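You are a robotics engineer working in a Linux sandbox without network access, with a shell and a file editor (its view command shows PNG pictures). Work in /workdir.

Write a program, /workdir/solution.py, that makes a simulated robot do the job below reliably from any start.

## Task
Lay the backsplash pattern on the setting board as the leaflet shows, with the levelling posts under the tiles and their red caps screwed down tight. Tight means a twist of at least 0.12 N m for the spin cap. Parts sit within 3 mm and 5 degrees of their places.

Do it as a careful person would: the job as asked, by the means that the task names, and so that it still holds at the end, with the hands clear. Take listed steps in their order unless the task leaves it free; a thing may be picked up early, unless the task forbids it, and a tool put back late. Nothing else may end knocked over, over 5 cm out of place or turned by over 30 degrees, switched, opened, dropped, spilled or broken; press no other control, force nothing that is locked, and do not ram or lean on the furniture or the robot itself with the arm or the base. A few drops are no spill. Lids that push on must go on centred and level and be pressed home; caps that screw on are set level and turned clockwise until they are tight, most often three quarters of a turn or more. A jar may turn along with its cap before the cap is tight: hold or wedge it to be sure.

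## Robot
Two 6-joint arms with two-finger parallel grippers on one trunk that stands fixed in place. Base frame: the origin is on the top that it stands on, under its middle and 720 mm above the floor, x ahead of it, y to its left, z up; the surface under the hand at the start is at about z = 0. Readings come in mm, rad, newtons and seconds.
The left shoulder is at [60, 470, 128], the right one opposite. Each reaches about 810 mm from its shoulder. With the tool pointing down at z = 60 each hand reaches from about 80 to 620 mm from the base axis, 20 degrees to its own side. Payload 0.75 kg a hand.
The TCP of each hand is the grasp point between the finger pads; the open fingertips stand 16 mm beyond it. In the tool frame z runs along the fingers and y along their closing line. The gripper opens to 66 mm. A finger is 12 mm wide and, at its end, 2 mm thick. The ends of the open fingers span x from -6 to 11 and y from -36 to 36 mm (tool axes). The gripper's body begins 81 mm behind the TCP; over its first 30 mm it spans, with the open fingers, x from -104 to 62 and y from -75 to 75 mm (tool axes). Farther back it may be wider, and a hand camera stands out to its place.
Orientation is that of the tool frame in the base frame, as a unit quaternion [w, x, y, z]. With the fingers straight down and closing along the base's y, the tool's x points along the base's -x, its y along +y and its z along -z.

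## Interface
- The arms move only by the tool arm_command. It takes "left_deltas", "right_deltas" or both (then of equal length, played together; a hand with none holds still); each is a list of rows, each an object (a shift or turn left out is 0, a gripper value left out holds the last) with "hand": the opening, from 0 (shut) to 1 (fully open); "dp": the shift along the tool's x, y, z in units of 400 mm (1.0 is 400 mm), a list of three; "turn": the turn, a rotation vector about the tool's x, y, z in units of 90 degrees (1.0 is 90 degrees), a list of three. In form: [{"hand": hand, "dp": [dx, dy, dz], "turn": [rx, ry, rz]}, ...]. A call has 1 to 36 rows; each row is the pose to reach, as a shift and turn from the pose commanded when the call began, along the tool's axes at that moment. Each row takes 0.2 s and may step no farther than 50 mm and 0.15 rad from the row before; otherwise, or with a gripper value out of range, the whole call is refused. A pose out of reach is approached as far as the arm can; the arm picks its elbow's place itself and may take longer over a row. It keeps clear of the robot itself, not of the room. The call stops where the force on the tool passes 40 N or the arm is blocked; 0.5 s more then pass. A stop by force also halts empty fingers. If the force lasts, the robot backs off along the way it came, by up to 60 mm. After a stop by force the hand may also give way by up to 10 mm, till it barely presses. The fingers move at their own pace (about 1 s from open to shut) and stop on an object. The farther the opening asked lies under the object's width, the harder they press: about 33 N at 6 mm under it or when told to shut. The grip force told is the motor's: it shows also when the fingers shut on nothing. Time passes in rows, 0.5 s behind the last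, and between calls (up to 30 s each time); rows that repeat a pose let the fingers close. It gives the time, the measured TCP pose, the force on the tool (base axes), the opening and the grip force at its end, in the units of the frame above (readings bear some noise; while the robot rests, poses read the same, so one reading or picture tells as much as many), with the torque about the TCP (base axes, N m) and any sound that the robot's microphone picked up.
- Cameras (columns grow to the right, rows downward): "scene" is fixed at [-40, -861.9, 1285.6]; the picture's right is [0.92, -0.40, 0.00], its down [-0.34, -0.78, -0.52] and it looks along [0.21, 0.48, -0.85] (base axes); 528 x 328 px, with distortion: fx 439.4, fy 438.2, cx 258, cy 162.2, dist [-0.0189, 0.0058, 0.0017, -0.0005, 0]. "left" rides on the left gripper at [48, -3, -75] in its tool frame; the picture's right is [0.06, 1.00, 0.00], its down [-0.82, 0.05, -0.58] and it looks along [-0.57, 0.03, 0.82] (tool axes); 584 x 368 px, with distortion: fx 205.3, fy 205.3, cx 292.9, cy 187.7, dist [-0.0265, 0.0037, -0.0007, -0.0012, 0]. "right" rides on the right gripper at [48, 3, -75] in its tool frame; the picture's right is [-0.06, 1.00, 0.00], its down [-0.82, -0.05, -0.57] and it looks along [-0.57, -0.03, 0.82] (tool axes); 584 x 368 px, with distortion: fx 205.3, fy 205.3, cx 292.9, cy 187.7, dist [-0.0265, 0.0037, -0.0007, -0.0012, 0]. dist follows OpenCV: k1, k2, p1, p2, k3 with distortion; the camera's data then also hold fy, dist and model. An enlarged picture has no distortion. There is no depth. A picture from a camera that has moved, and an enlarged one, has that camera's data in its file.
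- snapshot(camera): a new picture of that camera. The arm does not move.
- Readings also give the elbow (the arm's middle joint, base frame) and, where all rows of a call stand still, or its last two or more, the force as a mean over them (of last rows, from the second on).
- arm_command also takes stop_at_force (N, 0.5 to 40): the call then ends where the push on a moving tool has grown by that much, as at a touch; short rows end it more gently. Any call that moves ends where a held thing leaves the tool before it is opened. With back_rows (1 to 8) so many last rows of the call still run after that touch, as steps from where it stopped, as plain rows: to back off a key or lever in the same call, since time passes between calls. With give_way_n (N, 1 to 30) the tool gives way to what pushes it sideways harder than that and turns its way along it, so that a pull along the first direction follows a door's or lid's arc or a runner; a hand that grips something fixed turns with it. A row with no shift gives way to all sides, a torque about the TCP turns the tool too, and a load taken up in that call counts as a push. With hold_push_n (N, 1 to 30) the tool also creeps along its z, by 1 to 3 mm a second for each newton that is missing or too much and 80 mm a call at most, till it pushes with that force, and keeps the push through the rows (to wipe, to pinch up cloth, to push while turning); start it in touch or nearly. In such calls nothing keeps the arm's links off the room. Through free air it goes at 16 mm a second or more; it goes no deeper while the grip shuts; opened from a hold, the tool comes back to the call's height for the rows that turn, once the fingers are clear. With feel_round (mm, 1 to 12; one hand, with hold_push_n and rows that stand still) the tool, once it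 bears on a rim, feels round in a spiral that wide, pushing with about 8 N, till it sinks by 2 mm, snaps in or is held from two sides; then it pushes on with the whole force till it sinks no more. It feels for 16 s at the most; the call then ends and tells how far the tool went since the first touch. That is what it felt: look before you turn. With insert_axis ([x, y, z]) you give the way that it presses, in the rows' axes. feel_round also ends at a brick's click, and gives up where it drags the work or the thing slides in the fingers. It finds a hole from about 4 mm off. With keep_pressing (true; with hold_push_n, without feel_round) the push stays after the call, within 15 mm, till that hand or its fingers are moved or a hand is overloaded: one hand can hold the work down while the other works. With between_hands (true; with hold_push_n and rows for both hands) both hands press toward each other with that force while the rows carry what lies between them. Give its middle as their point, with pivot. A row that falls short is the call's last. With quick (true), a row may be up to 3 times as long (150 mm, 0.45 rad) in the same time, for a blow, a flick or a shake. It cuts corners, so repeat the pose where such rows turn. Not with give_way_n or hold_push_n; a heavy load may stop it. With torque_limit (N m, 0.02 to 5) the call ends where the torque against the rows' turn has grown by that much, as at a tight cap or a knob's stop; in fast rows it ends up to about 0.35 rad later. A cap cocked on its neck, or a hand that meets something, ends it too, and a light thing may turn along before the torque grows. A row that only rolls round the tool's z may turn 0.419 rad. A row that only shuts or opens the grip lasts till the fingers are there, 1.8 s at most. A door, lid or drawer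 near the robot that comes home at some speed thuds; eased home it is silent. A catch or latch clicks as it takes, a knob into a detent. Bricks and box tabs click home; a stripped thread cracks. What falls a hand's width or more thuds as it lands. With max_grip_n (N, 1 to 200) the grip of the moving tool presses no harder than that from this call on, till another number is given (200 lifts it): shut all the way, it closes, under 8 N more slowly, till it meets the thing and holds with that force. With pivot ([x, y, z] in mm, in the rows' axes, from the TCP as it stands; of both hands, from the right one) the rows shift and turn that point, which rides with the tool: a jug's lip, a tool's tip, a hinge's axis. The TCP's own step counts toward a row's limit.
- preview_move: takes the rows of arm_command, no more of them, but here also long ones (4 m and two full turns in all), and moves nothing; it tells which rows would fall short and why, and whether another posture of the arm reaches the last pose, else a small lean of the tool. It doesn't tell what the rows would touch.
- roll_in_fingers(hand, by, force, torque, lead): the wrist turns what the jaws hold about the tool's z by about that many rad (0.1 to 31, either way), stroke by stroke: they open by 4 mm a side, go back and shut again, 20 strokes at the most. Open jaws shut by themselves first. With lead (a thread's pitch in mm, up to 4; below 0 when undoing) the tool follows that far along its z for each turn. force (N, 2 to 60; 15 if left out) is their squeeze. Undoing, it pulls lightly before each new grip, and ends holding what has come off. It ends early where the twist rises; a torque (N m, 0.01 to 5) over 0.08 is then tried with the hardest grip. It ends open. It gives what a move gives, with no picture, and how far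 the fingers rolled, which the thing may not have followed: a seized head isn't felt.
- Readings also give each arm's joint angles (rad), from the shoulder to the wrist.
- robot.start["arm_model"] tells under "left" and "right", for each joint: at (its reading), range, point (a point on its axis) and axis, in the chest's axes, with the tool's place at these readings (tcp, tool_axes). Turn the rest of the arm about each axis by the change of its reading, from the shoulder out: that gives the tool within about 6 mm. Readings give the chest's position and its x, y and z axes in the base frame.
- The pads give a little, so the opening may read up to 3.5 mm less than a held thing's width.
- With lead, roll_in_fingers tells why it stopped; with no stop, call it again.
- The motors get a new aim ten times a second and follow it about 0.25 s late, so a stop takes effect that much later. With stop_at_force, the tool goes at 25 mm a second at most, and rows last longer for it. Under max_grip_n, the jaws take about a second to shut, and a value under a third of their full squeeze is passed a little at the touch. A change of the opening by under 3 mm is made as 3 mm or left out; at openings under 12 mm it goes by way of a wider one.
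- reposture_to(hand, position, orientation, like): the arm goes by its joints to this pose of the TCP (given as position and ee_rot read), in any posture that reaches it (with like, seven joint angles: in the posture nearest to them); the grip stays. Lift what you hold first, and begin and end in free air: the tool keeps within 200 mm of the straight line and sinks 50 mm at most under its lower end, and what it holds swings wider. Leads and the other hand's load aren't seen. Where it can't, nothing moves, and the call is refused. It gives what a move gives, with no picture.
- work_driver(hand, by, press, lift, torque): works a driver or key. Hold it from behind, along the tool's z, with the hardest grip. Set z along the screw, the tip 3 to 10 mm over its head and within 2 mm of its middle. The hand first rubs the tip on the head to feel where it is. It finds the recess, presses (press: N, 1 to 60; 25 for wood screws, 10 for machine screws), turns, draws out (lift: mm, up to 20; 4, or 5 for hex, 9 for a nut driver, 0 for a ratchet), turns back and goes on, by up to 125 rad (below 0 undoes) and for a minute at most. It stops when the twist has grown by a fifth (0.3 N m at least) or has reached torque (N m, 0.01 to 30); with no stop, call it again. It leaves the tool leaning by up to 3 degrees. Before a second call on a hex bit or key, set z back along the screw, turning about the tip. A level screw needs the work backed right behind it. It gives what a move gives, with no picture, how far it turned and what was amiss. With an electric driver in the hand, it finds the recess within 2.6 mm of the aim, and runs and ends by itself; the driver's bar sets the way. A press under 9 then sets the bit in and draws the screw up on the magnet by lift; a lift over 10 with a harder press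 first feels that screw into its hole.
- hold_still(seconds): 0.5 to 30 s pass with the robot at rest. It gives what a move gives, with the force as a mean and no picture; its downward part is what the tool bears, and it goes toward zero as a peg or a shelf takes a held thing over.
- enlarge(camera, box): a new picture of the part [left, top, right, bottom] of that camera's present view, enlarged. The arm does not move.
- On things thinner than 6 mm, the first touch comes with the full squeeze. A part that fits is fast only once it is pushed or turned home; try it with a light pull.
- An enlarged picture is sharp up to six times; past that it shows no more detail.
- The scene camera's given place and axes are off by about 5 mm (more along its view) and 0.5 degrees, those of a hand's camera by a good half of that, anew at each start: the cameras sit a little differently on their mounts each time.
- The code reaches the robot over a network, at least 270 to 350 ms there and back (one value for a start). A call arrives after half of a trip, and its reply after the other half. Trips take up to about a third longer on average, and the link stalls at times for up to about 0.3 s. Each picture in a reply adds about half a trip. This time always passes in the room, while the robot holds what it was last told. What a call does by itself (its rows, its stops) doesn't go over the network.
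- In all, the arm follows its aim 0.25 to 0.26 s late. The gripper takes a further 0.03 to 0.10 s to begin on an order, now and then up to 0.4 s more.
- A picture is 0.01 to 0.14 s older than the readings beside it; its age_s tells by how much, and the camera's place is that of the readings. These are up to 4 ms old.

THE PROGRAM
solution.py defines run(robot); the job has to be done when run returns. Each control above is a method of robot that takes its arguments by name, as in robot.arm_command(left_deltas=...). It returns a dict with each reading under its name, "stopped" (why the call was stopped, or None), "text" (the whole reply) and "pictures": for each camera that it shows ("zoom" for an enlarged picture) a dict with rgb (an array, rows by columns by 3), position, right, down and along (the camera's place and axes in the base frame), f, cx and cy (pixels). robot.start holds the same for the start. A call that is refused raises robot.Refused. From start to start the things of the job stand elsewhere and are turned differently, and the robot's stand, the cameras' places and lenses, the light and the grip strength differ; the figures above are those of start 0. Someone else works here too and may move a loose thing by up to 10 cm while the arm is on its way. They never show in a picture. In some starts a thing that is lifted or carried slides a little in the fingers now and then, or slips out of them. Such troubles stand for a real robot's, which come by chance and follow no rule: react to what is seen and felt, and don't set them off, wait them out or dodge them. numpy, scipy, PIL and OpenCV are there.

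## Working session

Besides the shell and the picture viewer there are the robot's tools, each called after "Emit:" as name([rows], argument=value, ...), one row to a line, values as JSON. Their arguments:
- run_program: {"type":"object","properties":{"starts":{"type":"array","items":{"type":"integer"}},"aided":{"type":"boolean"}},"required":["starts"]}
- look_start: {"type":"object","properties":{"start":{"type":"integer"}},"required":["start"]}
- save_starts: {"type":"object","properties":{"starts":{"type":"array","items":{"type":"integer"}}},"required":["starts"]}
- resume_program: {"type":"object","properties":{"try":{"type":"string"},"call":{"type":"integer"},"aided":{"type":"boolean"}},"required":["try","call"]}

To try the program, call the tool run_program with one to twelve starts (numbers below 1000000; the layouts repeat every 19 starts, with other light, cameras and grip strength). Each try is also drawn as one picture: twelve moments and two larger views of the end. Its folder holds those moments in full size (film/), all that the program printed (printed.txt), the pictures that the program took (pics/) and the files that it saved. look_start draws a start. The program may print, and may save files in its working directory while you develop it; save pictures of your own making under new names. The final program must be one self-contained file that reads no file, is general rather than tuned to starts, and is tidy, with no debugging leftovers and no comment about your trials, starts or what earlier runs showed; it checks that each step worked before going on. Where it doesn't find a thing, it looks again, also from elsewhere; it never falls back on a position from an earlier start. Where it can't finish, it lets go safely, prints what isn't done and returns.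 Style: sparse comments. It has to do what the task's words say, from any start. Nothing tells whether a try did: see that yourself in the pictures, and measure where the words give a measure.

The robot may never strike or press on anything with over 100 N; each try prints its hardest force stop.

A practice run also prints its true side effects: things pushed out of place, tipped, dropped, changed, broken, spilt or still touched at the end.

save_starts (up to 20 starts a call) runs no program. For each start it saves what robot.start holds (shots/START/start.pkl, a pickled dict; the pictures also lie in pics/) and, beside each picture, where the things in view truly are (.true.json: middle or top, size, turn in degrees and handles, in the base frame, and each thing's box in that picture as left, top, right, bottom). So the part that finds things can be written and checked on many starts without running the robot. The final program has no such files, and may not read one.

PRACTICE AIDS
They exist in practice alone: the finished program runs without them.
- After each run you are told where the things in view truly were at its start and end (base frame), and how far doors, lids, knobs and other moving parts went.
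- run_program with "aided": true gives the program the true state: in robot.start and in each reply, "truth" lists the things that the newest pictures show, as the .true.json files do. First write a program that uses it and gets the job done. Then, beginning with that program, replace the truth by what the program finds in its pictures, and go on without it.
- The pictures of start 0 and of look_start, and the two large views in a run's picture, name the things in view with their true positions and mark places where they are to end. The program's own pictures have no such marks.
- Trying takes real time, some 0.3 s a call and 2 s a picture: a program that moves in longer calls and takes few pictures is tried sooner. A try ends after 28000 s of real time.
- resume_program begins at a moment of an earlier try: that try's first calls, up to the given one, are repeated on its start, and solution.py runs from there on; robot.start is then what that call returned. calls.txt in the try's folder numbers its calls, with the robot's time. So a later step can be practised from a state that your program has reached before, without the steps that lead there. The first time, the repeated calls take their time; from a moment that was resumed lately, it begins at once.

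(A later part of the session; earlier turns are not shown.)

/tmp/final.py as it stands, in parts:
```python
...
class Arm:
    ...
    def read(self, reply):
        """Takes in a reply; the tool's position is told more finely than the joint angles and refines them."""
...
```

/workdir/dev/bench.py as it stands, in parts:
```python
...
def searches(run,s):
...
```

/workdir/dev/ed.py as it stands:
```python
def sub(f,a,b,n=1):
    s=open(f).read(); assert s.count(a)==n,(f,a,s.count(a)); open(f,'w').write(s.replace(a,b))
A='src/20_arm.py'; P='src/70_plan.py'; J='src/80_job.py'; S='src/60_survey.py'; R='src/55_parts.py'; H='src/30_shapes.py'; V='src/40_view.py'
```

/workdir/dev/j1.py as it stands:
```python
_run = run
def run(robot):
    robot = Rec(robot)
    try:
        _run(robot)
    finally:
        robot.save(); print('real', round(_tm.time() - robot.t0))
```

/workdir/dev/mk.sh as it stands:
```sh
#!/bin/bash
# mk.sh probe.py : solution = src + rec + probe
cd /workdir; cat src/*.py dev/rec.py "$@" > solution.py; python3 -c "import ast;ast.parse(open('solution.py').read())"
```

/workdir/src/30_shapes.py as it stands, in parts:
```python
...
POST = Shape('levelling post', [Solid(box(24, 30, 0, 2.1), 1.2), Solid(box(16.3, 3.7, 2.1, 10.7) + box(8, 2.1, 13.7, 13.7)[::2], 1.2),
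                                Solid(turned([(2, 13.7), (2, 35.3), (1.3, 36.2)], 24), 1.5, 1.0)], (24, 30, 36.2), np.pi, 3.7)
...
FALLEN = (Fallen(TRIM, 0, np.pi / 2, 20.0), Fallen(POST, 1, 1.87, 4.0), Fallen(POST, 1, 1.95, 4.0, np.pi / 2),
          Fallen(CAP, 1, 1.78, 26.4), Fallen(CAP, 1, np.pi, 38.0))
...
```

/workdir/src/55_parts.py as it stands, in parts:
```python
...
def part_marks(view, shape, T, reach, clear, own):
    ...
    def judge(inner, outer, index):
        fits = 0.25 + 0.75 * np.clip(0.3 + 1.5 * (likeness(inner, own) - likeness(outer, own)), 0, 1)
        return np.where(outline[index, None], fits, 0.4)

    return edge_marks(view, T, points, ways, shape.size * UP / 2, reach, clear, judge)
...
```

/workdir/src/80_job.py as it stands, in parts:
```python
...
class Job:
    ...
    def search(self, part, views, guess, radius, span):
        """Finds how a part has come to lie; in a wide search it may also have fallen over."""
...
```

Emit:
run_program(starts=[0,3,5,6,8,10], aided=true)

```text
start 0: the program ran to its end; ended at 701 s after 250 calls; force stops 0; side effects: none; picture: runs/019_start0/film.png
truly, at the start (base frame, mm): white long tile middle [208.0, 90.0, 6.0], turned 3.0 degrees; green long tile middle [416.0, -585.0, 6.0], turned -46.0 degrees; orange square tile middle [372.0, 100.0, 6.0], turned 24.0 degrees; blue square tile middle [492.0, -167.0, 6.0], turned -179.0 degrees; white long tile middle [129.0, -240.0, 6.0], turned 169.0 degrees; green long tile middle [312.0, 246.0, 6.0], turned 124.0 degrees; green long tile middle [440.0, 339.0, 6.0], turned -163.0 degrees; orange square tile middle [530.0, 214.0, 6.0], turned 108.0 degrees; white long tile middle [347.0, -452.0, 6.0], turned -27.0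 degrees; blue pencil trim middle [458.0, 190.0, 10.0], turned -89.0 degrees; blue pencil trim middle [586.0, -374.0, 10.0], turned -21.0 degrees; levelling post middle [155.0, -63.0, 18.0], turned 93.0 degrees; levelling post middle [480.0, -23.0, 18.0], turned -26.0 degrees; levelling post middle [445.0, -370.0, 18.0], turned -120.0 degrees; spin cap middle [409.0, -304.0, 15.0], turned 54.0 degrees; spin cap middle [485.0, -290.0, 15.0], turned -26.0 degrees
truly, at the end (base frame, mm): white long tile middle [208.0, 90.0, 6.0], turned 3.0 degrees; green long tile middle [416.0, -585.0, 6.0], turned -46.0 degrees; orange square tile middle [372.0, 100.0, 6.0], turned 24.0 degrees; blue square tile middle [492.0, -167.0, 6.0], turned -179.0 degrees; white long tile middle [129.0, -240.0, 6.0], turned 169.0 degrees; green long tile middle [312.0, 246.0, 6.0], turned 124.0 degrees; green long tile middle [440.0, 339.0, 6.0], turned -163.0 degrees; orange square tile middle [530.0, 214.0, 6.0], turned 108.0 degrees; white long tile middle [347.0, -452.0, 6.0], turned -27.0 degrees; blue pencil trim middle [458.0, 190.0, 10.0], turned -89.0 degrees; blue pencil trim middle [481.0, -411.0, 10.0], turned 166.0 degrees; levelling post middle [159.0, -101.0, 18.0], turned 180.0 degrees; levelling post middle [480.0, -23.0, 18.0], turned -26.0 degrees; levelling post middle [445.0, -370.0, 18.0], turned -120.0 degrees; spin cap middle [409.0, -304.0, 15.0], turned 54.0 degrees; spin cap middle [485.0, -290.0, 15.0], turned -26.0 degrees
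trim 1 []
post 0 []
trim 0 []
post 2 []
real 877

start 3: the program ran to its end; ended at 595 s after 213 calls; force stops 0; side effects: none; picture: runs/019_start3/film.png
truly, at the start (base frame, mm): white long tile middle [294.0, 159.0, 6.0], turned -165.0 degrees; green long tile middle [175.0, -100.0, 6.0], turned -113.0 degrees; orange square tile middle [430.0, 401.0, 6.0], turned 87.0 degrees; blue square tile middle [411.0, -228.0, 6.0], turned -10.0 degrees; white long tile middle [279.0, -308.0, 6.0], turned 107.0 degrees; green long tile middle [134.0, 28.0, 6.0], turned 62.0 degrees; green long tile middle [222.0, 301.0, 6.0], turned -122.0 degrees; orange square tile middle [328.0, 455.0, 6.0], turned -28.0 degrees; white long tile middle [406.0, -549.0, 6.0], turned -37.0 degrees; blue pencil trim middle [472.0, 141.0, 10.0], turned -156.0 degrees; blue pencil trim middle [594.0, -336.0, 10.0], turned -179.0 degrees; levelling post middle [465.0, 203.0, 18.0], turned -91.0 degrees; levelling post middle [438.0, 258.0, 18.0], turned 36.0 degrees; levelling post middle [285.0, -405.0, 18.0], turned 22.0 degrees; spin cap middle [375.0, -328.0, 15.0], turned -118.0 degrees; spin cap middle [484.0, -382.0, 15.0], turned 6.0 degrees
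truly, at the end (base frame, mm): white long tile middle [294.0, 159.0, 6.0], turned -165.0 degrees; green long tile middle [175.0, -100.0, 6.0], turned -113.0 degrees; orange square tile middle [430.0, 401.0, 6.0], turned 87.0 degrees; blue square tile middle [411.0, -228.0, 6.0], turned -10.0 degrees; white long tile middle [279.0, -308.0, 6.0], turned 107.0 degrees; green long tile middle [134.0, 28.0, 6.0], turned 62.0 degrees; green long tile middle [222.0, 301.0, 6.0], turned -122.0 degrees; orange square tile middle [328.0, 455.0, 6.0], turned -28.0 degrees; white long tile middle [406.0, -549.0, 6.0], turned -37.0 degrees; blue pencil trim middle [337.0, 229.0, 10.0], turned 15.0 degrees; blue pencil trim middle [534.0, -326.0, 10.0], turned -30.0 degrees; levelling post middle [465.0, 203.0, 18.0], turned -91.0 degrees; levelling post middle [438.0, 258.0, 18.0], turned 36.0 degrees; levelling post middle [412.0, -388.0, 18.0], turned 79.0 degrees; spin cap middle [375.0, -328.0, 15.0], turned -118.0 degrees; spin cap middle [483.0, -383.0, 15.0], turned 6.0 degrees
trim 0 []
post 0 []
trim 0 []
post 0 []
real 890

start 5: the program ran to its end; ended at 718 s after 264 calls; force stops 0; side effects: none; picture: runs/019_start5/film.png
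truly, at the start (base frame, mm): white long tile middle [286.0, 236.0, 6.0], turned -130.0 degrees; green long tile middle [149.0, -252.0, 6.0], turned -136.0 degrees; orange square tile middle [351.0, 93.0, 6.0], turned -139.0 degrees; blue square tile middle [523.0, -108.0, 6.0], turned -109.0 degrees; white long tile middle [315.0, -311.0, 6.0], turned -171.0 degrees; green long tile middle [273.0, 393.0, 6.0], turned 44.0 degrees; green long tile middle [167.0, 87.0, 6.0], turned 2.0 degrees; orange square tile middle [499.0, 195.0, 6.0], turned 93.0 degrees; white long tile middle [237.0, -449.0, 6.0], turned -11.0 degrees; blue pencil trim middle [607.0, 257.0, 10.0], turned -29.0 degrees; blue pencil trim middle [372.0, -588.0, 10.0], turned 92.0 degrees; levelling post middle [503.0, 92.0, 18.0], turned -52.0 degrees; levelling post middle [444.0, 100.0, 18.0], turned 38.0 degrees; levelling post middle [581.0, -361.0, 18.0], turned 35.0 degrees; spin cap middle [410.0, -318.0, 15.0], turned 46.0 degrees; spin cap middle [511.0, -223.0, 15.0], turned 102.0 degrees
truly, at the end (base frame, mm): white long tile middle [286.0, 236.0, 6.0], turned -130.0 degrees; green long tile middle [149.0, -252.0, 6.0], turned -136.0 degrees; orange square tile middle [351.0, 93.0, 6.0], turned -139.0 degrees; blue square tile middle [523.0, -108.0, 6.0], turned -109.0 degrees; white long tile middle [315.0, -311.0, 6.0], turned -171.0 degrees; green long tile middle [273.0, 393.0, 6.0], turned 44.0 degrees; green long tile middle [167.0, 87.0, 6.0], turned 2.0 degrees; orange square tile middle [499.0, 195.0, 6.0], turned 93.0 degrees; white long tile middle [237.0, -449.0, 6.0], turned -11.0 degrees; blue pencil trim middle [607.0, 257.0, 10.0], turned -29.0 degrees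; blue pencil trim middle [385.0, -395.0, 10.0], turned -14.0 degrees; levelling post middle [428.0, 215.0, 7.0], turned 150.0 degrees; levelling post middle [444.0, 100.0, 18.0], turned 38.0 degrees; levelling post middle [531.0, -443.0, 7.0], turned 36.0 degrees; spin cap middle [410.0, -318.0, 15.0], turned 46.0 degrees; spin cap middle [511.0, -223.0, 15.0], turned 102.0 degrees
trim 0 []
post error
trim 0 []
post error
real 959

start 6: the program ran to its end; ended at 585 s after 188 calls; force stops 0; side effects: none; picture: runs/019_start6/film.png
truly, at the start (base frame, mm): white long tile middle [246.0, 215.0, 6.0], turned 153.0 degrees; green long tile middle [500.0, -417.0, 6.0], turned 93.0 degrees; orange square tile middle [501.0, 219.0, 6.0], turned -132.0 degrees; blue square tile middle [314.0, -246.0, 6.0], turned 169.0 degrees; white long tile middle [191.0, -284.0, 6.0], turned 29.0 degrees; green long tile middle [349.0, 335.0, 6.0], turned -10.0 degrees; green long tile middle [407.0, 443.0, 6.0], turned 6.0 degrees; orange square tile middle [520.0, 91.0, 6.0], turned 51.0 degrees; white long tile middle [336.0, -519.0, 6.0], turned 169.0 degrees; blue pencil trim middle [562.0, 343.0, 10.0], turned -137.0 degrees; blue pencil trim middle [506.0, -148.0, 10.0], turned 103.0 degrees; levelling post middle [487.0, -17.0, 18.0], turned -21.0 degrees; levelling post middle [411.0, -215.0, 18.0], turned -77.0 degrees; levelling post middle [399.0, -302.0, 18.0], turned 109.0 degrees; spin cap middle [134.0, -75.0, 15.0], turned 110.0 degrees; spin cap middle [300.0, -344.0, 15.0], turned 79.0 degrees
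truly, at the end (base frame, mm): white long tile middle [246.0, 215.0, 6.0], turned 153.0 degrees; green long tile middle [500.0, -417.0, 6.0], turned 93.0 degrees; orange square tile middle [501.0, 219.0, 6.0], turned -132.0 degrees; blue square tile middle [314.0, -246.0, 6.0], turned 169.0 degrees; white long tile middle [191.0, -284.0, 6.0], turned 29.0 degrees; green long tile middle [349.0, 335.0, 6.0], turned -10.0 degrees; green long tile middle [407.0, 443.0, 6.0], turned 6.0 degrees; orange square tile middle [520.0, 91.0, 6.0], turned 51.0 degrees; white long tile middle [336.0, -519.0, 6.0], turned 169.0 degrees; blue pencil trim middle [480.0, 299.0, 10.0], turned 150.0 degrees; blue pencil trim middle [483.0, -180.0, 10.0], turned 16.0 degrees; levelling post middle [487.0, -17.0, 18.0], turned -21.0 degrees; levelling post middle [397.0, -246.0, 18.0], turned -60.0 degrees; levelling post middle [394.0, -335.0, 18.0], turned -178.0 degrees; spin cap middle [134.0, -75.0, 15.0], turned 110.0 degrees; spin cap middle [300.0, -344.0, 15.0], turned 79.0 degrees
trim 0 []
post 0 []
trim 0 []
post 1 []
real 892

start 8: the program ran to its end; ended at 1064 s after 439 calls; force stops 0; side effects: none; picture: runs/019_start8/film.png
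truly, at the start (base frame, mm): white long tile middle [352.0, 313.0, 6.0], turned -93.0 degrees; green long tile middle [437.0, -211.0, 6.0], turned -86.0 degrees; orange square tile middle [208.0, 207.0, 6.0], turned -163.0 degrees; blue square tile middle [522.0, -416.0, 6.0], turned 132.0 degrees; white long tile middle [535.0, -251.0, 6.0], turned 12.0 degrees; green long tile middle [457.0, 190.0, 6.0], turned 18.0 degrees; green long tile middle [379.0, 492.0, 6.0], turned 162.0 degrees; orange square tile middle [490.0, 100.0, 6.0], turned -160.0 degrees; white long tile middle [210.0, -267.0, 6.0], turned -28.0 degrees; blue pencil trim middle [547.0, 336.0, 10.0], turned 92.0 degrees; blue pencil trim middle [228.0, -175.0, 10.0], turned 177.0 degrees; levelling post middle [156.0, 20.0, 18.0], turned 178.0 degrees; levelling post middle [370.0, -227.0, 18.0], turned -30.0 degrees; levelling post middle [205.0, 78.0, 18.0], turned 95.0 degrees; spin cap middle [207.0, -370.0, 15.0], turned 6.0 degrees; spin cap middle [380.0, -380.0, 15.0], turned -112.0 degrees
truly, at the end (base frame, mm): white long tile middle [352.0, 313.0, 6.0], turned -93.0 degrees; green long tile middle [437.0, -211.0, 6.0], turned -86.0 degrees; orange square tile middle [208.0, 207.0, 6.0], turned -163.0 degrees; blue square tile middle [522.0, -416.0, 6.0], turned 132.0 degrees; white long tile middle [535.0, -251.0, 6.0], turned 12.0 degrees; green long tile middle [457.0, 190.0, 6.0], turned 18.0 degrees; green long tile middle [379.0, 492.0, 6.0], turned 162.0 degrees; orange square tile middle [490.0, 100.0, 6.0], turned -160.0 degrees; white long tile middle [210.0, -267.0, 6.0], turned -28.0 degrees; blue pencil trim middle [483.0, 388.0, 10.0], turned 176.0 degrees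; blue pencil trim middle [157.0, -198.0, 10.0], turned -11.0 degrees; levelling post middle [156.0, 20.0, 18.0], turned 178.0 degrees; levelling post middle [398.0, -245.0, 9.0], turned -144.0 degrees; levelling post middle [184.0, 127.0, 18.0], turned 1.0 degrees; spin cap middle [207.0, -370.0, 15.0], turned 6.0 degrees; spin cap middle [380.0, -380.0, 15.0], turned -112.0 degrees
trim 0 []
post 1 []
trim 0 []
post error
real 1238

start 10: the program ran to its end; ended at 630 s after 217 calls; force stops 0; side effects: none; picture: runs/019_start10/film.png
truly, at the start (base frame, mm): white long tile middle [178.0, 309.0, 6.0], turned -69.0 degrees; green long tile middle [356.0, -93.0, 6.0], turned -170.0 degrees; orange square tile middle [502.0, 168.0, 6.0], turned -173.0 degrees; blue square tile middle [211.0, -254.0, 6.0], turned -45.0 degrees; white long tile middle [453.0, -392.0, 6.0], turned -175.0 degrees; green long tile middle [303.0, 372.0, 6.0], turned -175.0 degrees; green long tile middle [232.0, 490.0, 6.0], turned 106.0 degrees; orange square tile middle [476.0, 455.0, 6.0], turned -160.0 degrees; white long tile middle [329.0, -247.0, 6.0], turned 178.0 degrees; blue pencil trim middle [440.0, 287.0, 10.0], turned -48.0 degrees; blue pencil trim middle [183.0, -127.0, 10.0], turned -11.0 degrees; levelling post middle [517.0, -67.0, 18.0], turned 36.0 degrees; levelling post middle [355.0, -178.0, 18.0], turned -126.0 degrees; levelling post middle [539.0, -155.0, 18.0], turned 58.0 degrees; spin cap middle [549.0, -238.0, 15.0], turned 46.0 degrees; spin cap middle [361.0, -364.0, 15.0], turned 84.0 degrees
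truly, at the end (base frame, mm): white long tile middle [178.0, 309.0, 6.0], turned -69.0 degrees; green long tile middle [356.0, -93.0, 6.0], turned -170.0 degrees; orange square tile middle [502.0, 168.0, 6.0], turned -173.0 degrees; blue square tile middle [211.0, -254.0, 6.0], turned -45.0 degrees; white long tile middle [453.0, -392.0, 6.0], turned -175.0 degrees; green long tile middle [303.0, 372.0, 6.0], turned -175.0 degrees; green long tile middle [232.0, 490.0, 6.0], turned 106.0 degrees; orange square tile middle [476.0, 455.0, 6.0], turned -160.0 degrees; white long tile middle [383.0, -296.0, 6.0], turned 176.0 degrees; blue pencil trim middle [465.0, 298.0, 10.0], turned -16.0 degrees; blue pencil trim middle [183.0, -127.0, 10.0], turned -11.0 degrees; levelling post middle [517.0, -67.0, 18.0], turned 36.0 degrees; levelling post middle [364.0, -217.0, 7.0], turned 47.0 degrees; levelling post middle [460.0, -169.0, 18.0], turned -53.0 degrees; spin cap middle [549.0, -238.0, 15.0], turned 46.0 degrees; spin cap middle [361.0, -364.0, 15.0], turned 84.0 degrees
trim 0 []
post error
trim 0 []
post 0 []
real 890
```

```bash
cd /workdir && for s in 0 5 8 10; do echo == $s; sed -n '/CHECKPOINT/,$p' runs/019_start$s/out.txt | grep -E "TOPPLE|search|FELL|RESULT|Trouble|Error|^[0-9]|SLIP|BLOCK" | cut -c1-170; done
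```

```text
== 0
TOPPLE trim [ 554. -396.   28.] 57.295779513082316
  search 55 3 share 0.95 [  0.85  13.54  -0.55  -0.14   2.71 178.2 ] z -0.6 fallen pencil trim ['0.151/0.58', '0.359/0.95']
FELL AS fallen pencil trim
218 trim [ 553 -382] right [ 3. -3. 22.] lean 0.00 0.26 play 19 7.0 8 cost 10.0 to [ 494 -408] False
  search 55 3 share 0.99 [-0.1  12.26 -0.16 -0.2  -0.24 -0.46] z -0.2 pencil trim ['0.374/0.99', '0.137/0.59']
RESULT trim 1 []
TOPPLE post [ 194. -156.   52.] 80.21409131831524
  search 55 3 share 0.93 [ 0.6  -7.31  0.3   0.12  0.17  1.84] z 0.3 levelling post ['0.279/0.93', '0.035/0.29', '0.027/0.32']
FELL AS levelling post
RESULT post 0 []
TOPPLE trim [ 482. -420.   28.] 57.295779513082316
  search 55 3 share 0.98 [ -2.   -11.13  -0.47   1.2   -0.26   0.82] z -0.5 pencil trim ['0.408/0.98', '0.151/0.60']
FELL AS pencil trim
RESULT trim 0 []
TOPPLE post [206. -84.  50.] 80.21409131831524
  search 55 3 share 0.68 [ -19.65    7.41   -0.59    1.1     0.51 -143.73] z -0.6 fallen levelling post ['0.034/0.31', '0.125/0.68', '0.041/0.27']
FELL AS fallen levelling post
559 post [185 -79] right [16.  0. 15.] lean -0.60 0.0 play 14 7.0 8 cost 5.7 to [194 -96] False
  SLIP [188.32 -80.18   9.56] [-1.76 -0.22 -9.57] ['stopped in row 4 (right hand): the held thing left the tool; the commanded pose is now the measured one']
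  search 55 3 share 0.63 [-46.21   3.32  -0.62  -0.3    0.51  43.18] z -0.6 fallen levelling post ['0.019/0.22', '0.123/0.63', '0.063/0.41']
608 post [221 -48] right [14. -5. 17.] lean -0.45 0.0 play 14 1.5 0 cost 9.8 to [182 -96] False
  search 55 3 share 0.86 [-18.    -5.3    0.29   0.05   0.31  -0.19] z 0.3 levelling post ['0.256/0.86', '0.017/0.23', '0.021/0.21']
RESULT post 2 []
== 5
TOPPLE trim [ 398. -408.   28.] 57.295779513082316
  search 55 3 share 0.88 [ 1.61  3.5  -0.11 -0.42 -0.12  0.67] z -0.1 pencil trim ['0.242/0.88', '0.098/0.42']
FELL AS pencil trim
RESULT trim 0 []
TOPPLE post [410. 180.  60.] 80.21409131831524
  search 55 3 share 0.36 [ -41.77    6.5    -0.72    0.93    0.92 -105.29] z -0.7 fallen levelling post ['0.011/0.14', '0.068/0.36', '0.037/0.28']
  search 90 3 share 0.31 [ -41.18    6.33   -0.18    0.91   -0.2  -100.23] z -0.2 fallen levelling post ['0.051/0.31', '0.081/0.31', '0.037/0.24']
    raise Trouble('a %s was lost' % KINDS[part.kind].name)
<run_path>.Trouble: a levelling post was lost
TOPPLE trim [ 386. -396.   28.] 57.295779513082316
  search 55 3 share 0.89 [-1.27  3.14 -0.06 -0.79  0.21  1.12] z -0.1 pencil trim ['0.287/0.89', '0.136/0.38']
FELL AS pencil trim
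RESULT trim 0 []
TOPPLE post [ 518. -408.   39.] 80.21409131831524
  search 55 3 share 0.38 [-27.88 -20.34  -0.69  -0.83   0.23 137.94] z -0.7 fallen levelling post ['0.013/0.11', '0.115/0.38', '0.033/0.28']
  search 90 3 share 0.38 [-27.91 -20.17  -0.4   -0.78   0.11 137.42] z -0.4 fallen levelling post ['0.018/0.16', '0.114/0.38', '0.017/0.18']
    raise Trouble('a %s was lost' % KINDS[part.kind].name)
<run_path>.Trouble: a levelling post was lost
== 8
TOPPLE trim [494. 372.  28.] 57.295779513082316
  search 55 3 share 0.98 [-1.72  5.91  0.45  0.3   0.2  -5.16] z 0.4 pencil trim ['0.350/0.98', '0.153/0.48']
FELL AS pencil trim
RESULT trim 0 []
TOPPLE post [206. 132.  59.] 80.21409131831524
  search 55 3 share 0.48 [-40.07  24.99  -0.43  -1.89   0.66 120.32] z -0.4 fallen levelling post ['0.040/0.22', '0.134/0.48', '0.069/0.29']
FELL AS fallen levelling post
306 post [247 156] left [14.  6. 17.] lean -0.45 0.0 play 14 1.5 0 cost 9.4 to [206 120] False
  search 55 3 share 0.66 [-17.46   3.88   0.73   0.26  -0.03  -0.14] z 0.7 levelling post ['0.239/0.66', '0.033/0.20', '0.084/0.42']
RESULT post 1 []
TOPPLE trim [ 158. -192.   28.] 57.295779513082316
  search 55 3 share 0.98 [-1.36 10.95  0.73  0.63 -0.01  2.78] z 0.7 pencil trim ['0.329/0.98', '0.124/0.51']
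FELL AS pencil trim
RESULT trim 0 []
TOPPLE post [ 362. -216.   58.] 80.21409131831524
  search 55 3 share 0.70 [-49.12 -13.53   3.58  -1.56  38.54 132.12] z 3.6 fallen levelling post ['0.028/0.22', '0.180/0.70', '0.045/0.28']
FELL AS fallen levelling post
    raise Trouble('no %s was found that a hand can take' % KINDS[kind].name)
<run_path>.Trouble: no levelling post was found that a hand can take
== 10
TOPPLE trim [458. 288.  28.] 57.295779513082316
  search 55 3 share 0.97 [-1.81  3.04  0.14  0.8  -0.17  2.38] z 0.1 pencil trim ['0.332/0.97', '0.126/0.48']
FELL AS pencil trim
RESULT trim 0 []
TOPPLE post [ 350. -192.   56.] 80.21409131831524
  search 55 3 share 0.30 [-55.57  17.98  12.22  -1.3    0.71 -21.82] z 12.2 fallen levelling post ['0.013/0.11', '0.021/0.17', '0.031/0.30']
  search 90 3 share 0.17 [-71.06 -14.64   5.25  30.31   8.65 -29.64] z 5.3 fallen levelling post ['0.031/0.26', '0.032/0.17', '0.029/0.18']
    raise Trouble('a %s was lost' % KINDS[part.kind].name)
<run_path>.Trouble: a levelling post was lost
TOPPLE trim [470. 300.  28.] 57.295779513082316
  search 55 3 share 0.99 [-0.72  4.2   0.19  0.14 -0.15 -1.68] z 0.2 pencil trim ['0.409/0.99', '0.168/0.53']
FELL AS pencil trim
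RESULT trim 0 []
TOPPLE post [ 458. -168.   49.] 80.21409131831524
  search 55 3 share 0.77 [-4.88 -2.86  0.12  0.33 -0.24  6.14] z 0.1 levelling post ['0.211/0.77', '0.033/0.36', '0.018/0.17']
FELL AS levelling post
RESULT post 0 []
```

```bash
cd /workdir && cat > /tmp/fp2.py <<'EOF'
exec(open('/workdir/dev/bench.py').read())
def say(*a): print(*a)
for run,ss in eval(sys.argv[1]):
  for s in ss:
    for i,j,part,vs,guess,radius,span,place,T,share,t in searches(run,s):
        if part.kind=='post' and radius==55 and share<0.65:
            v=vs[-1]; tr=[t for t in v.truth if 'post' in t['name'] and t['tilt']>20]
            j.search(part,vs,guess,radius,span); print('     ',run,s,j.robot.last[2][:3,3],[(t['centre'],t['tilt']) for t in tr])
EOF
python3 - <<'EOF'
exec(open('dev/ed.py').read())
sub(R,"""        return np.where(outline[index, None], fits, 0.4)
""","""        return np.where(outline[index, None], 0.7 if shape.upright is POST and shape in FALLEN else fits, 0.4)
""")
EOF
python3 /tmp/fp2.py "[('018',[3]),('019',[10])]" > /tmp/s1.txt & python3 /tmp/fp2.py "[('019',[5,8,0])]" > /tmp/s2.txt; wait; cat /tmp/s1.txt /tmp/s2.txt
```

```text
  search 55 3 share 0.58 [ 49.97 -25.31  -0.26  -0.33   0.71  18.85] z -0.3 fallen levelling post ['0.046/0.28', '0.057/0.36', '0.156/0.58']
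      018 3 [ 168.1  -214.86   -0.26] [([166.0, -213.0, 8.0], 112)]
  search 55 3 share 0.66 [ -4.71 -31.07  -0.51   0.92   1.27 -94.19] z -0.5 fallen levelling post ['0.034/0.31', '0.027/0.26', '0.147/0.66']
      018 3 [439.44 215.09  -0.51] [([437.0, 222.0, 8.0], 112), ([166.0, -213.0, 8.0], 112)]
  search 55 3 share 0.24 [ 43.08 -44.27   0.05  -1.47  -2.   176.03] z 0.1 fallen levelling post ['0.013/0.11', '0.023/0.22', '0.030/0.24']
      019 10 [ 380.23 -136.85    0.05] [([364.0, -217.0, 7.0], 107)]
  search 55 3 share 0.46 [ -41.05    6.22   -0.31    0.64    0.27 -102.03] z -0.3 fallen levelling post ['0.011/0.14', '0.083/0.46', '0.043/0.34']
      019 5 [427.19 216.88  -0.31] [([428.0, 215.0, 7.0], 107)]
  search 55 3 share 0.51 [-27.88 -20.55  -1.07  -1.6    0.97 138.25] z -1.1 fallen levelling post ['0.013/0.11', '0.126/0.51', '0.031/0.26']
      019 5 [ 533.04 -439.3    -1.07] [([428.0, 215.0, 7.0], 107), ([531.0, -443.0, 7.0], 107)]
  search 55 3 share 0.60 [-40.08  24.93  -0.4   -2.15   0.7  120.3 ] z -0.4 fallen levelling post ['0.040/0.22', '0.157/0.60', '0.052/0.29']
      019 8 [246.98 156.54  -0.4 ] [([243.0, 163.0, 7.0], 107)]
  search 55 3 share 0.78 [-46.13   3.31  -0.56  -0.34   0.42  43.06] z -0.6 fallen levelling post ['0.019/0.22', '0.152/0.78', '0.086/0.53']
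      019 0 [221.06 -48.51  -0.56] [([217.0, -51.0, 7.0], 107)]
```

```bash
cd /workdir && dev/mk.sh dev/j1.py && rm -rf dev/src_v6 && cp -r src dev/src_v6
```

```text
(no output)
```

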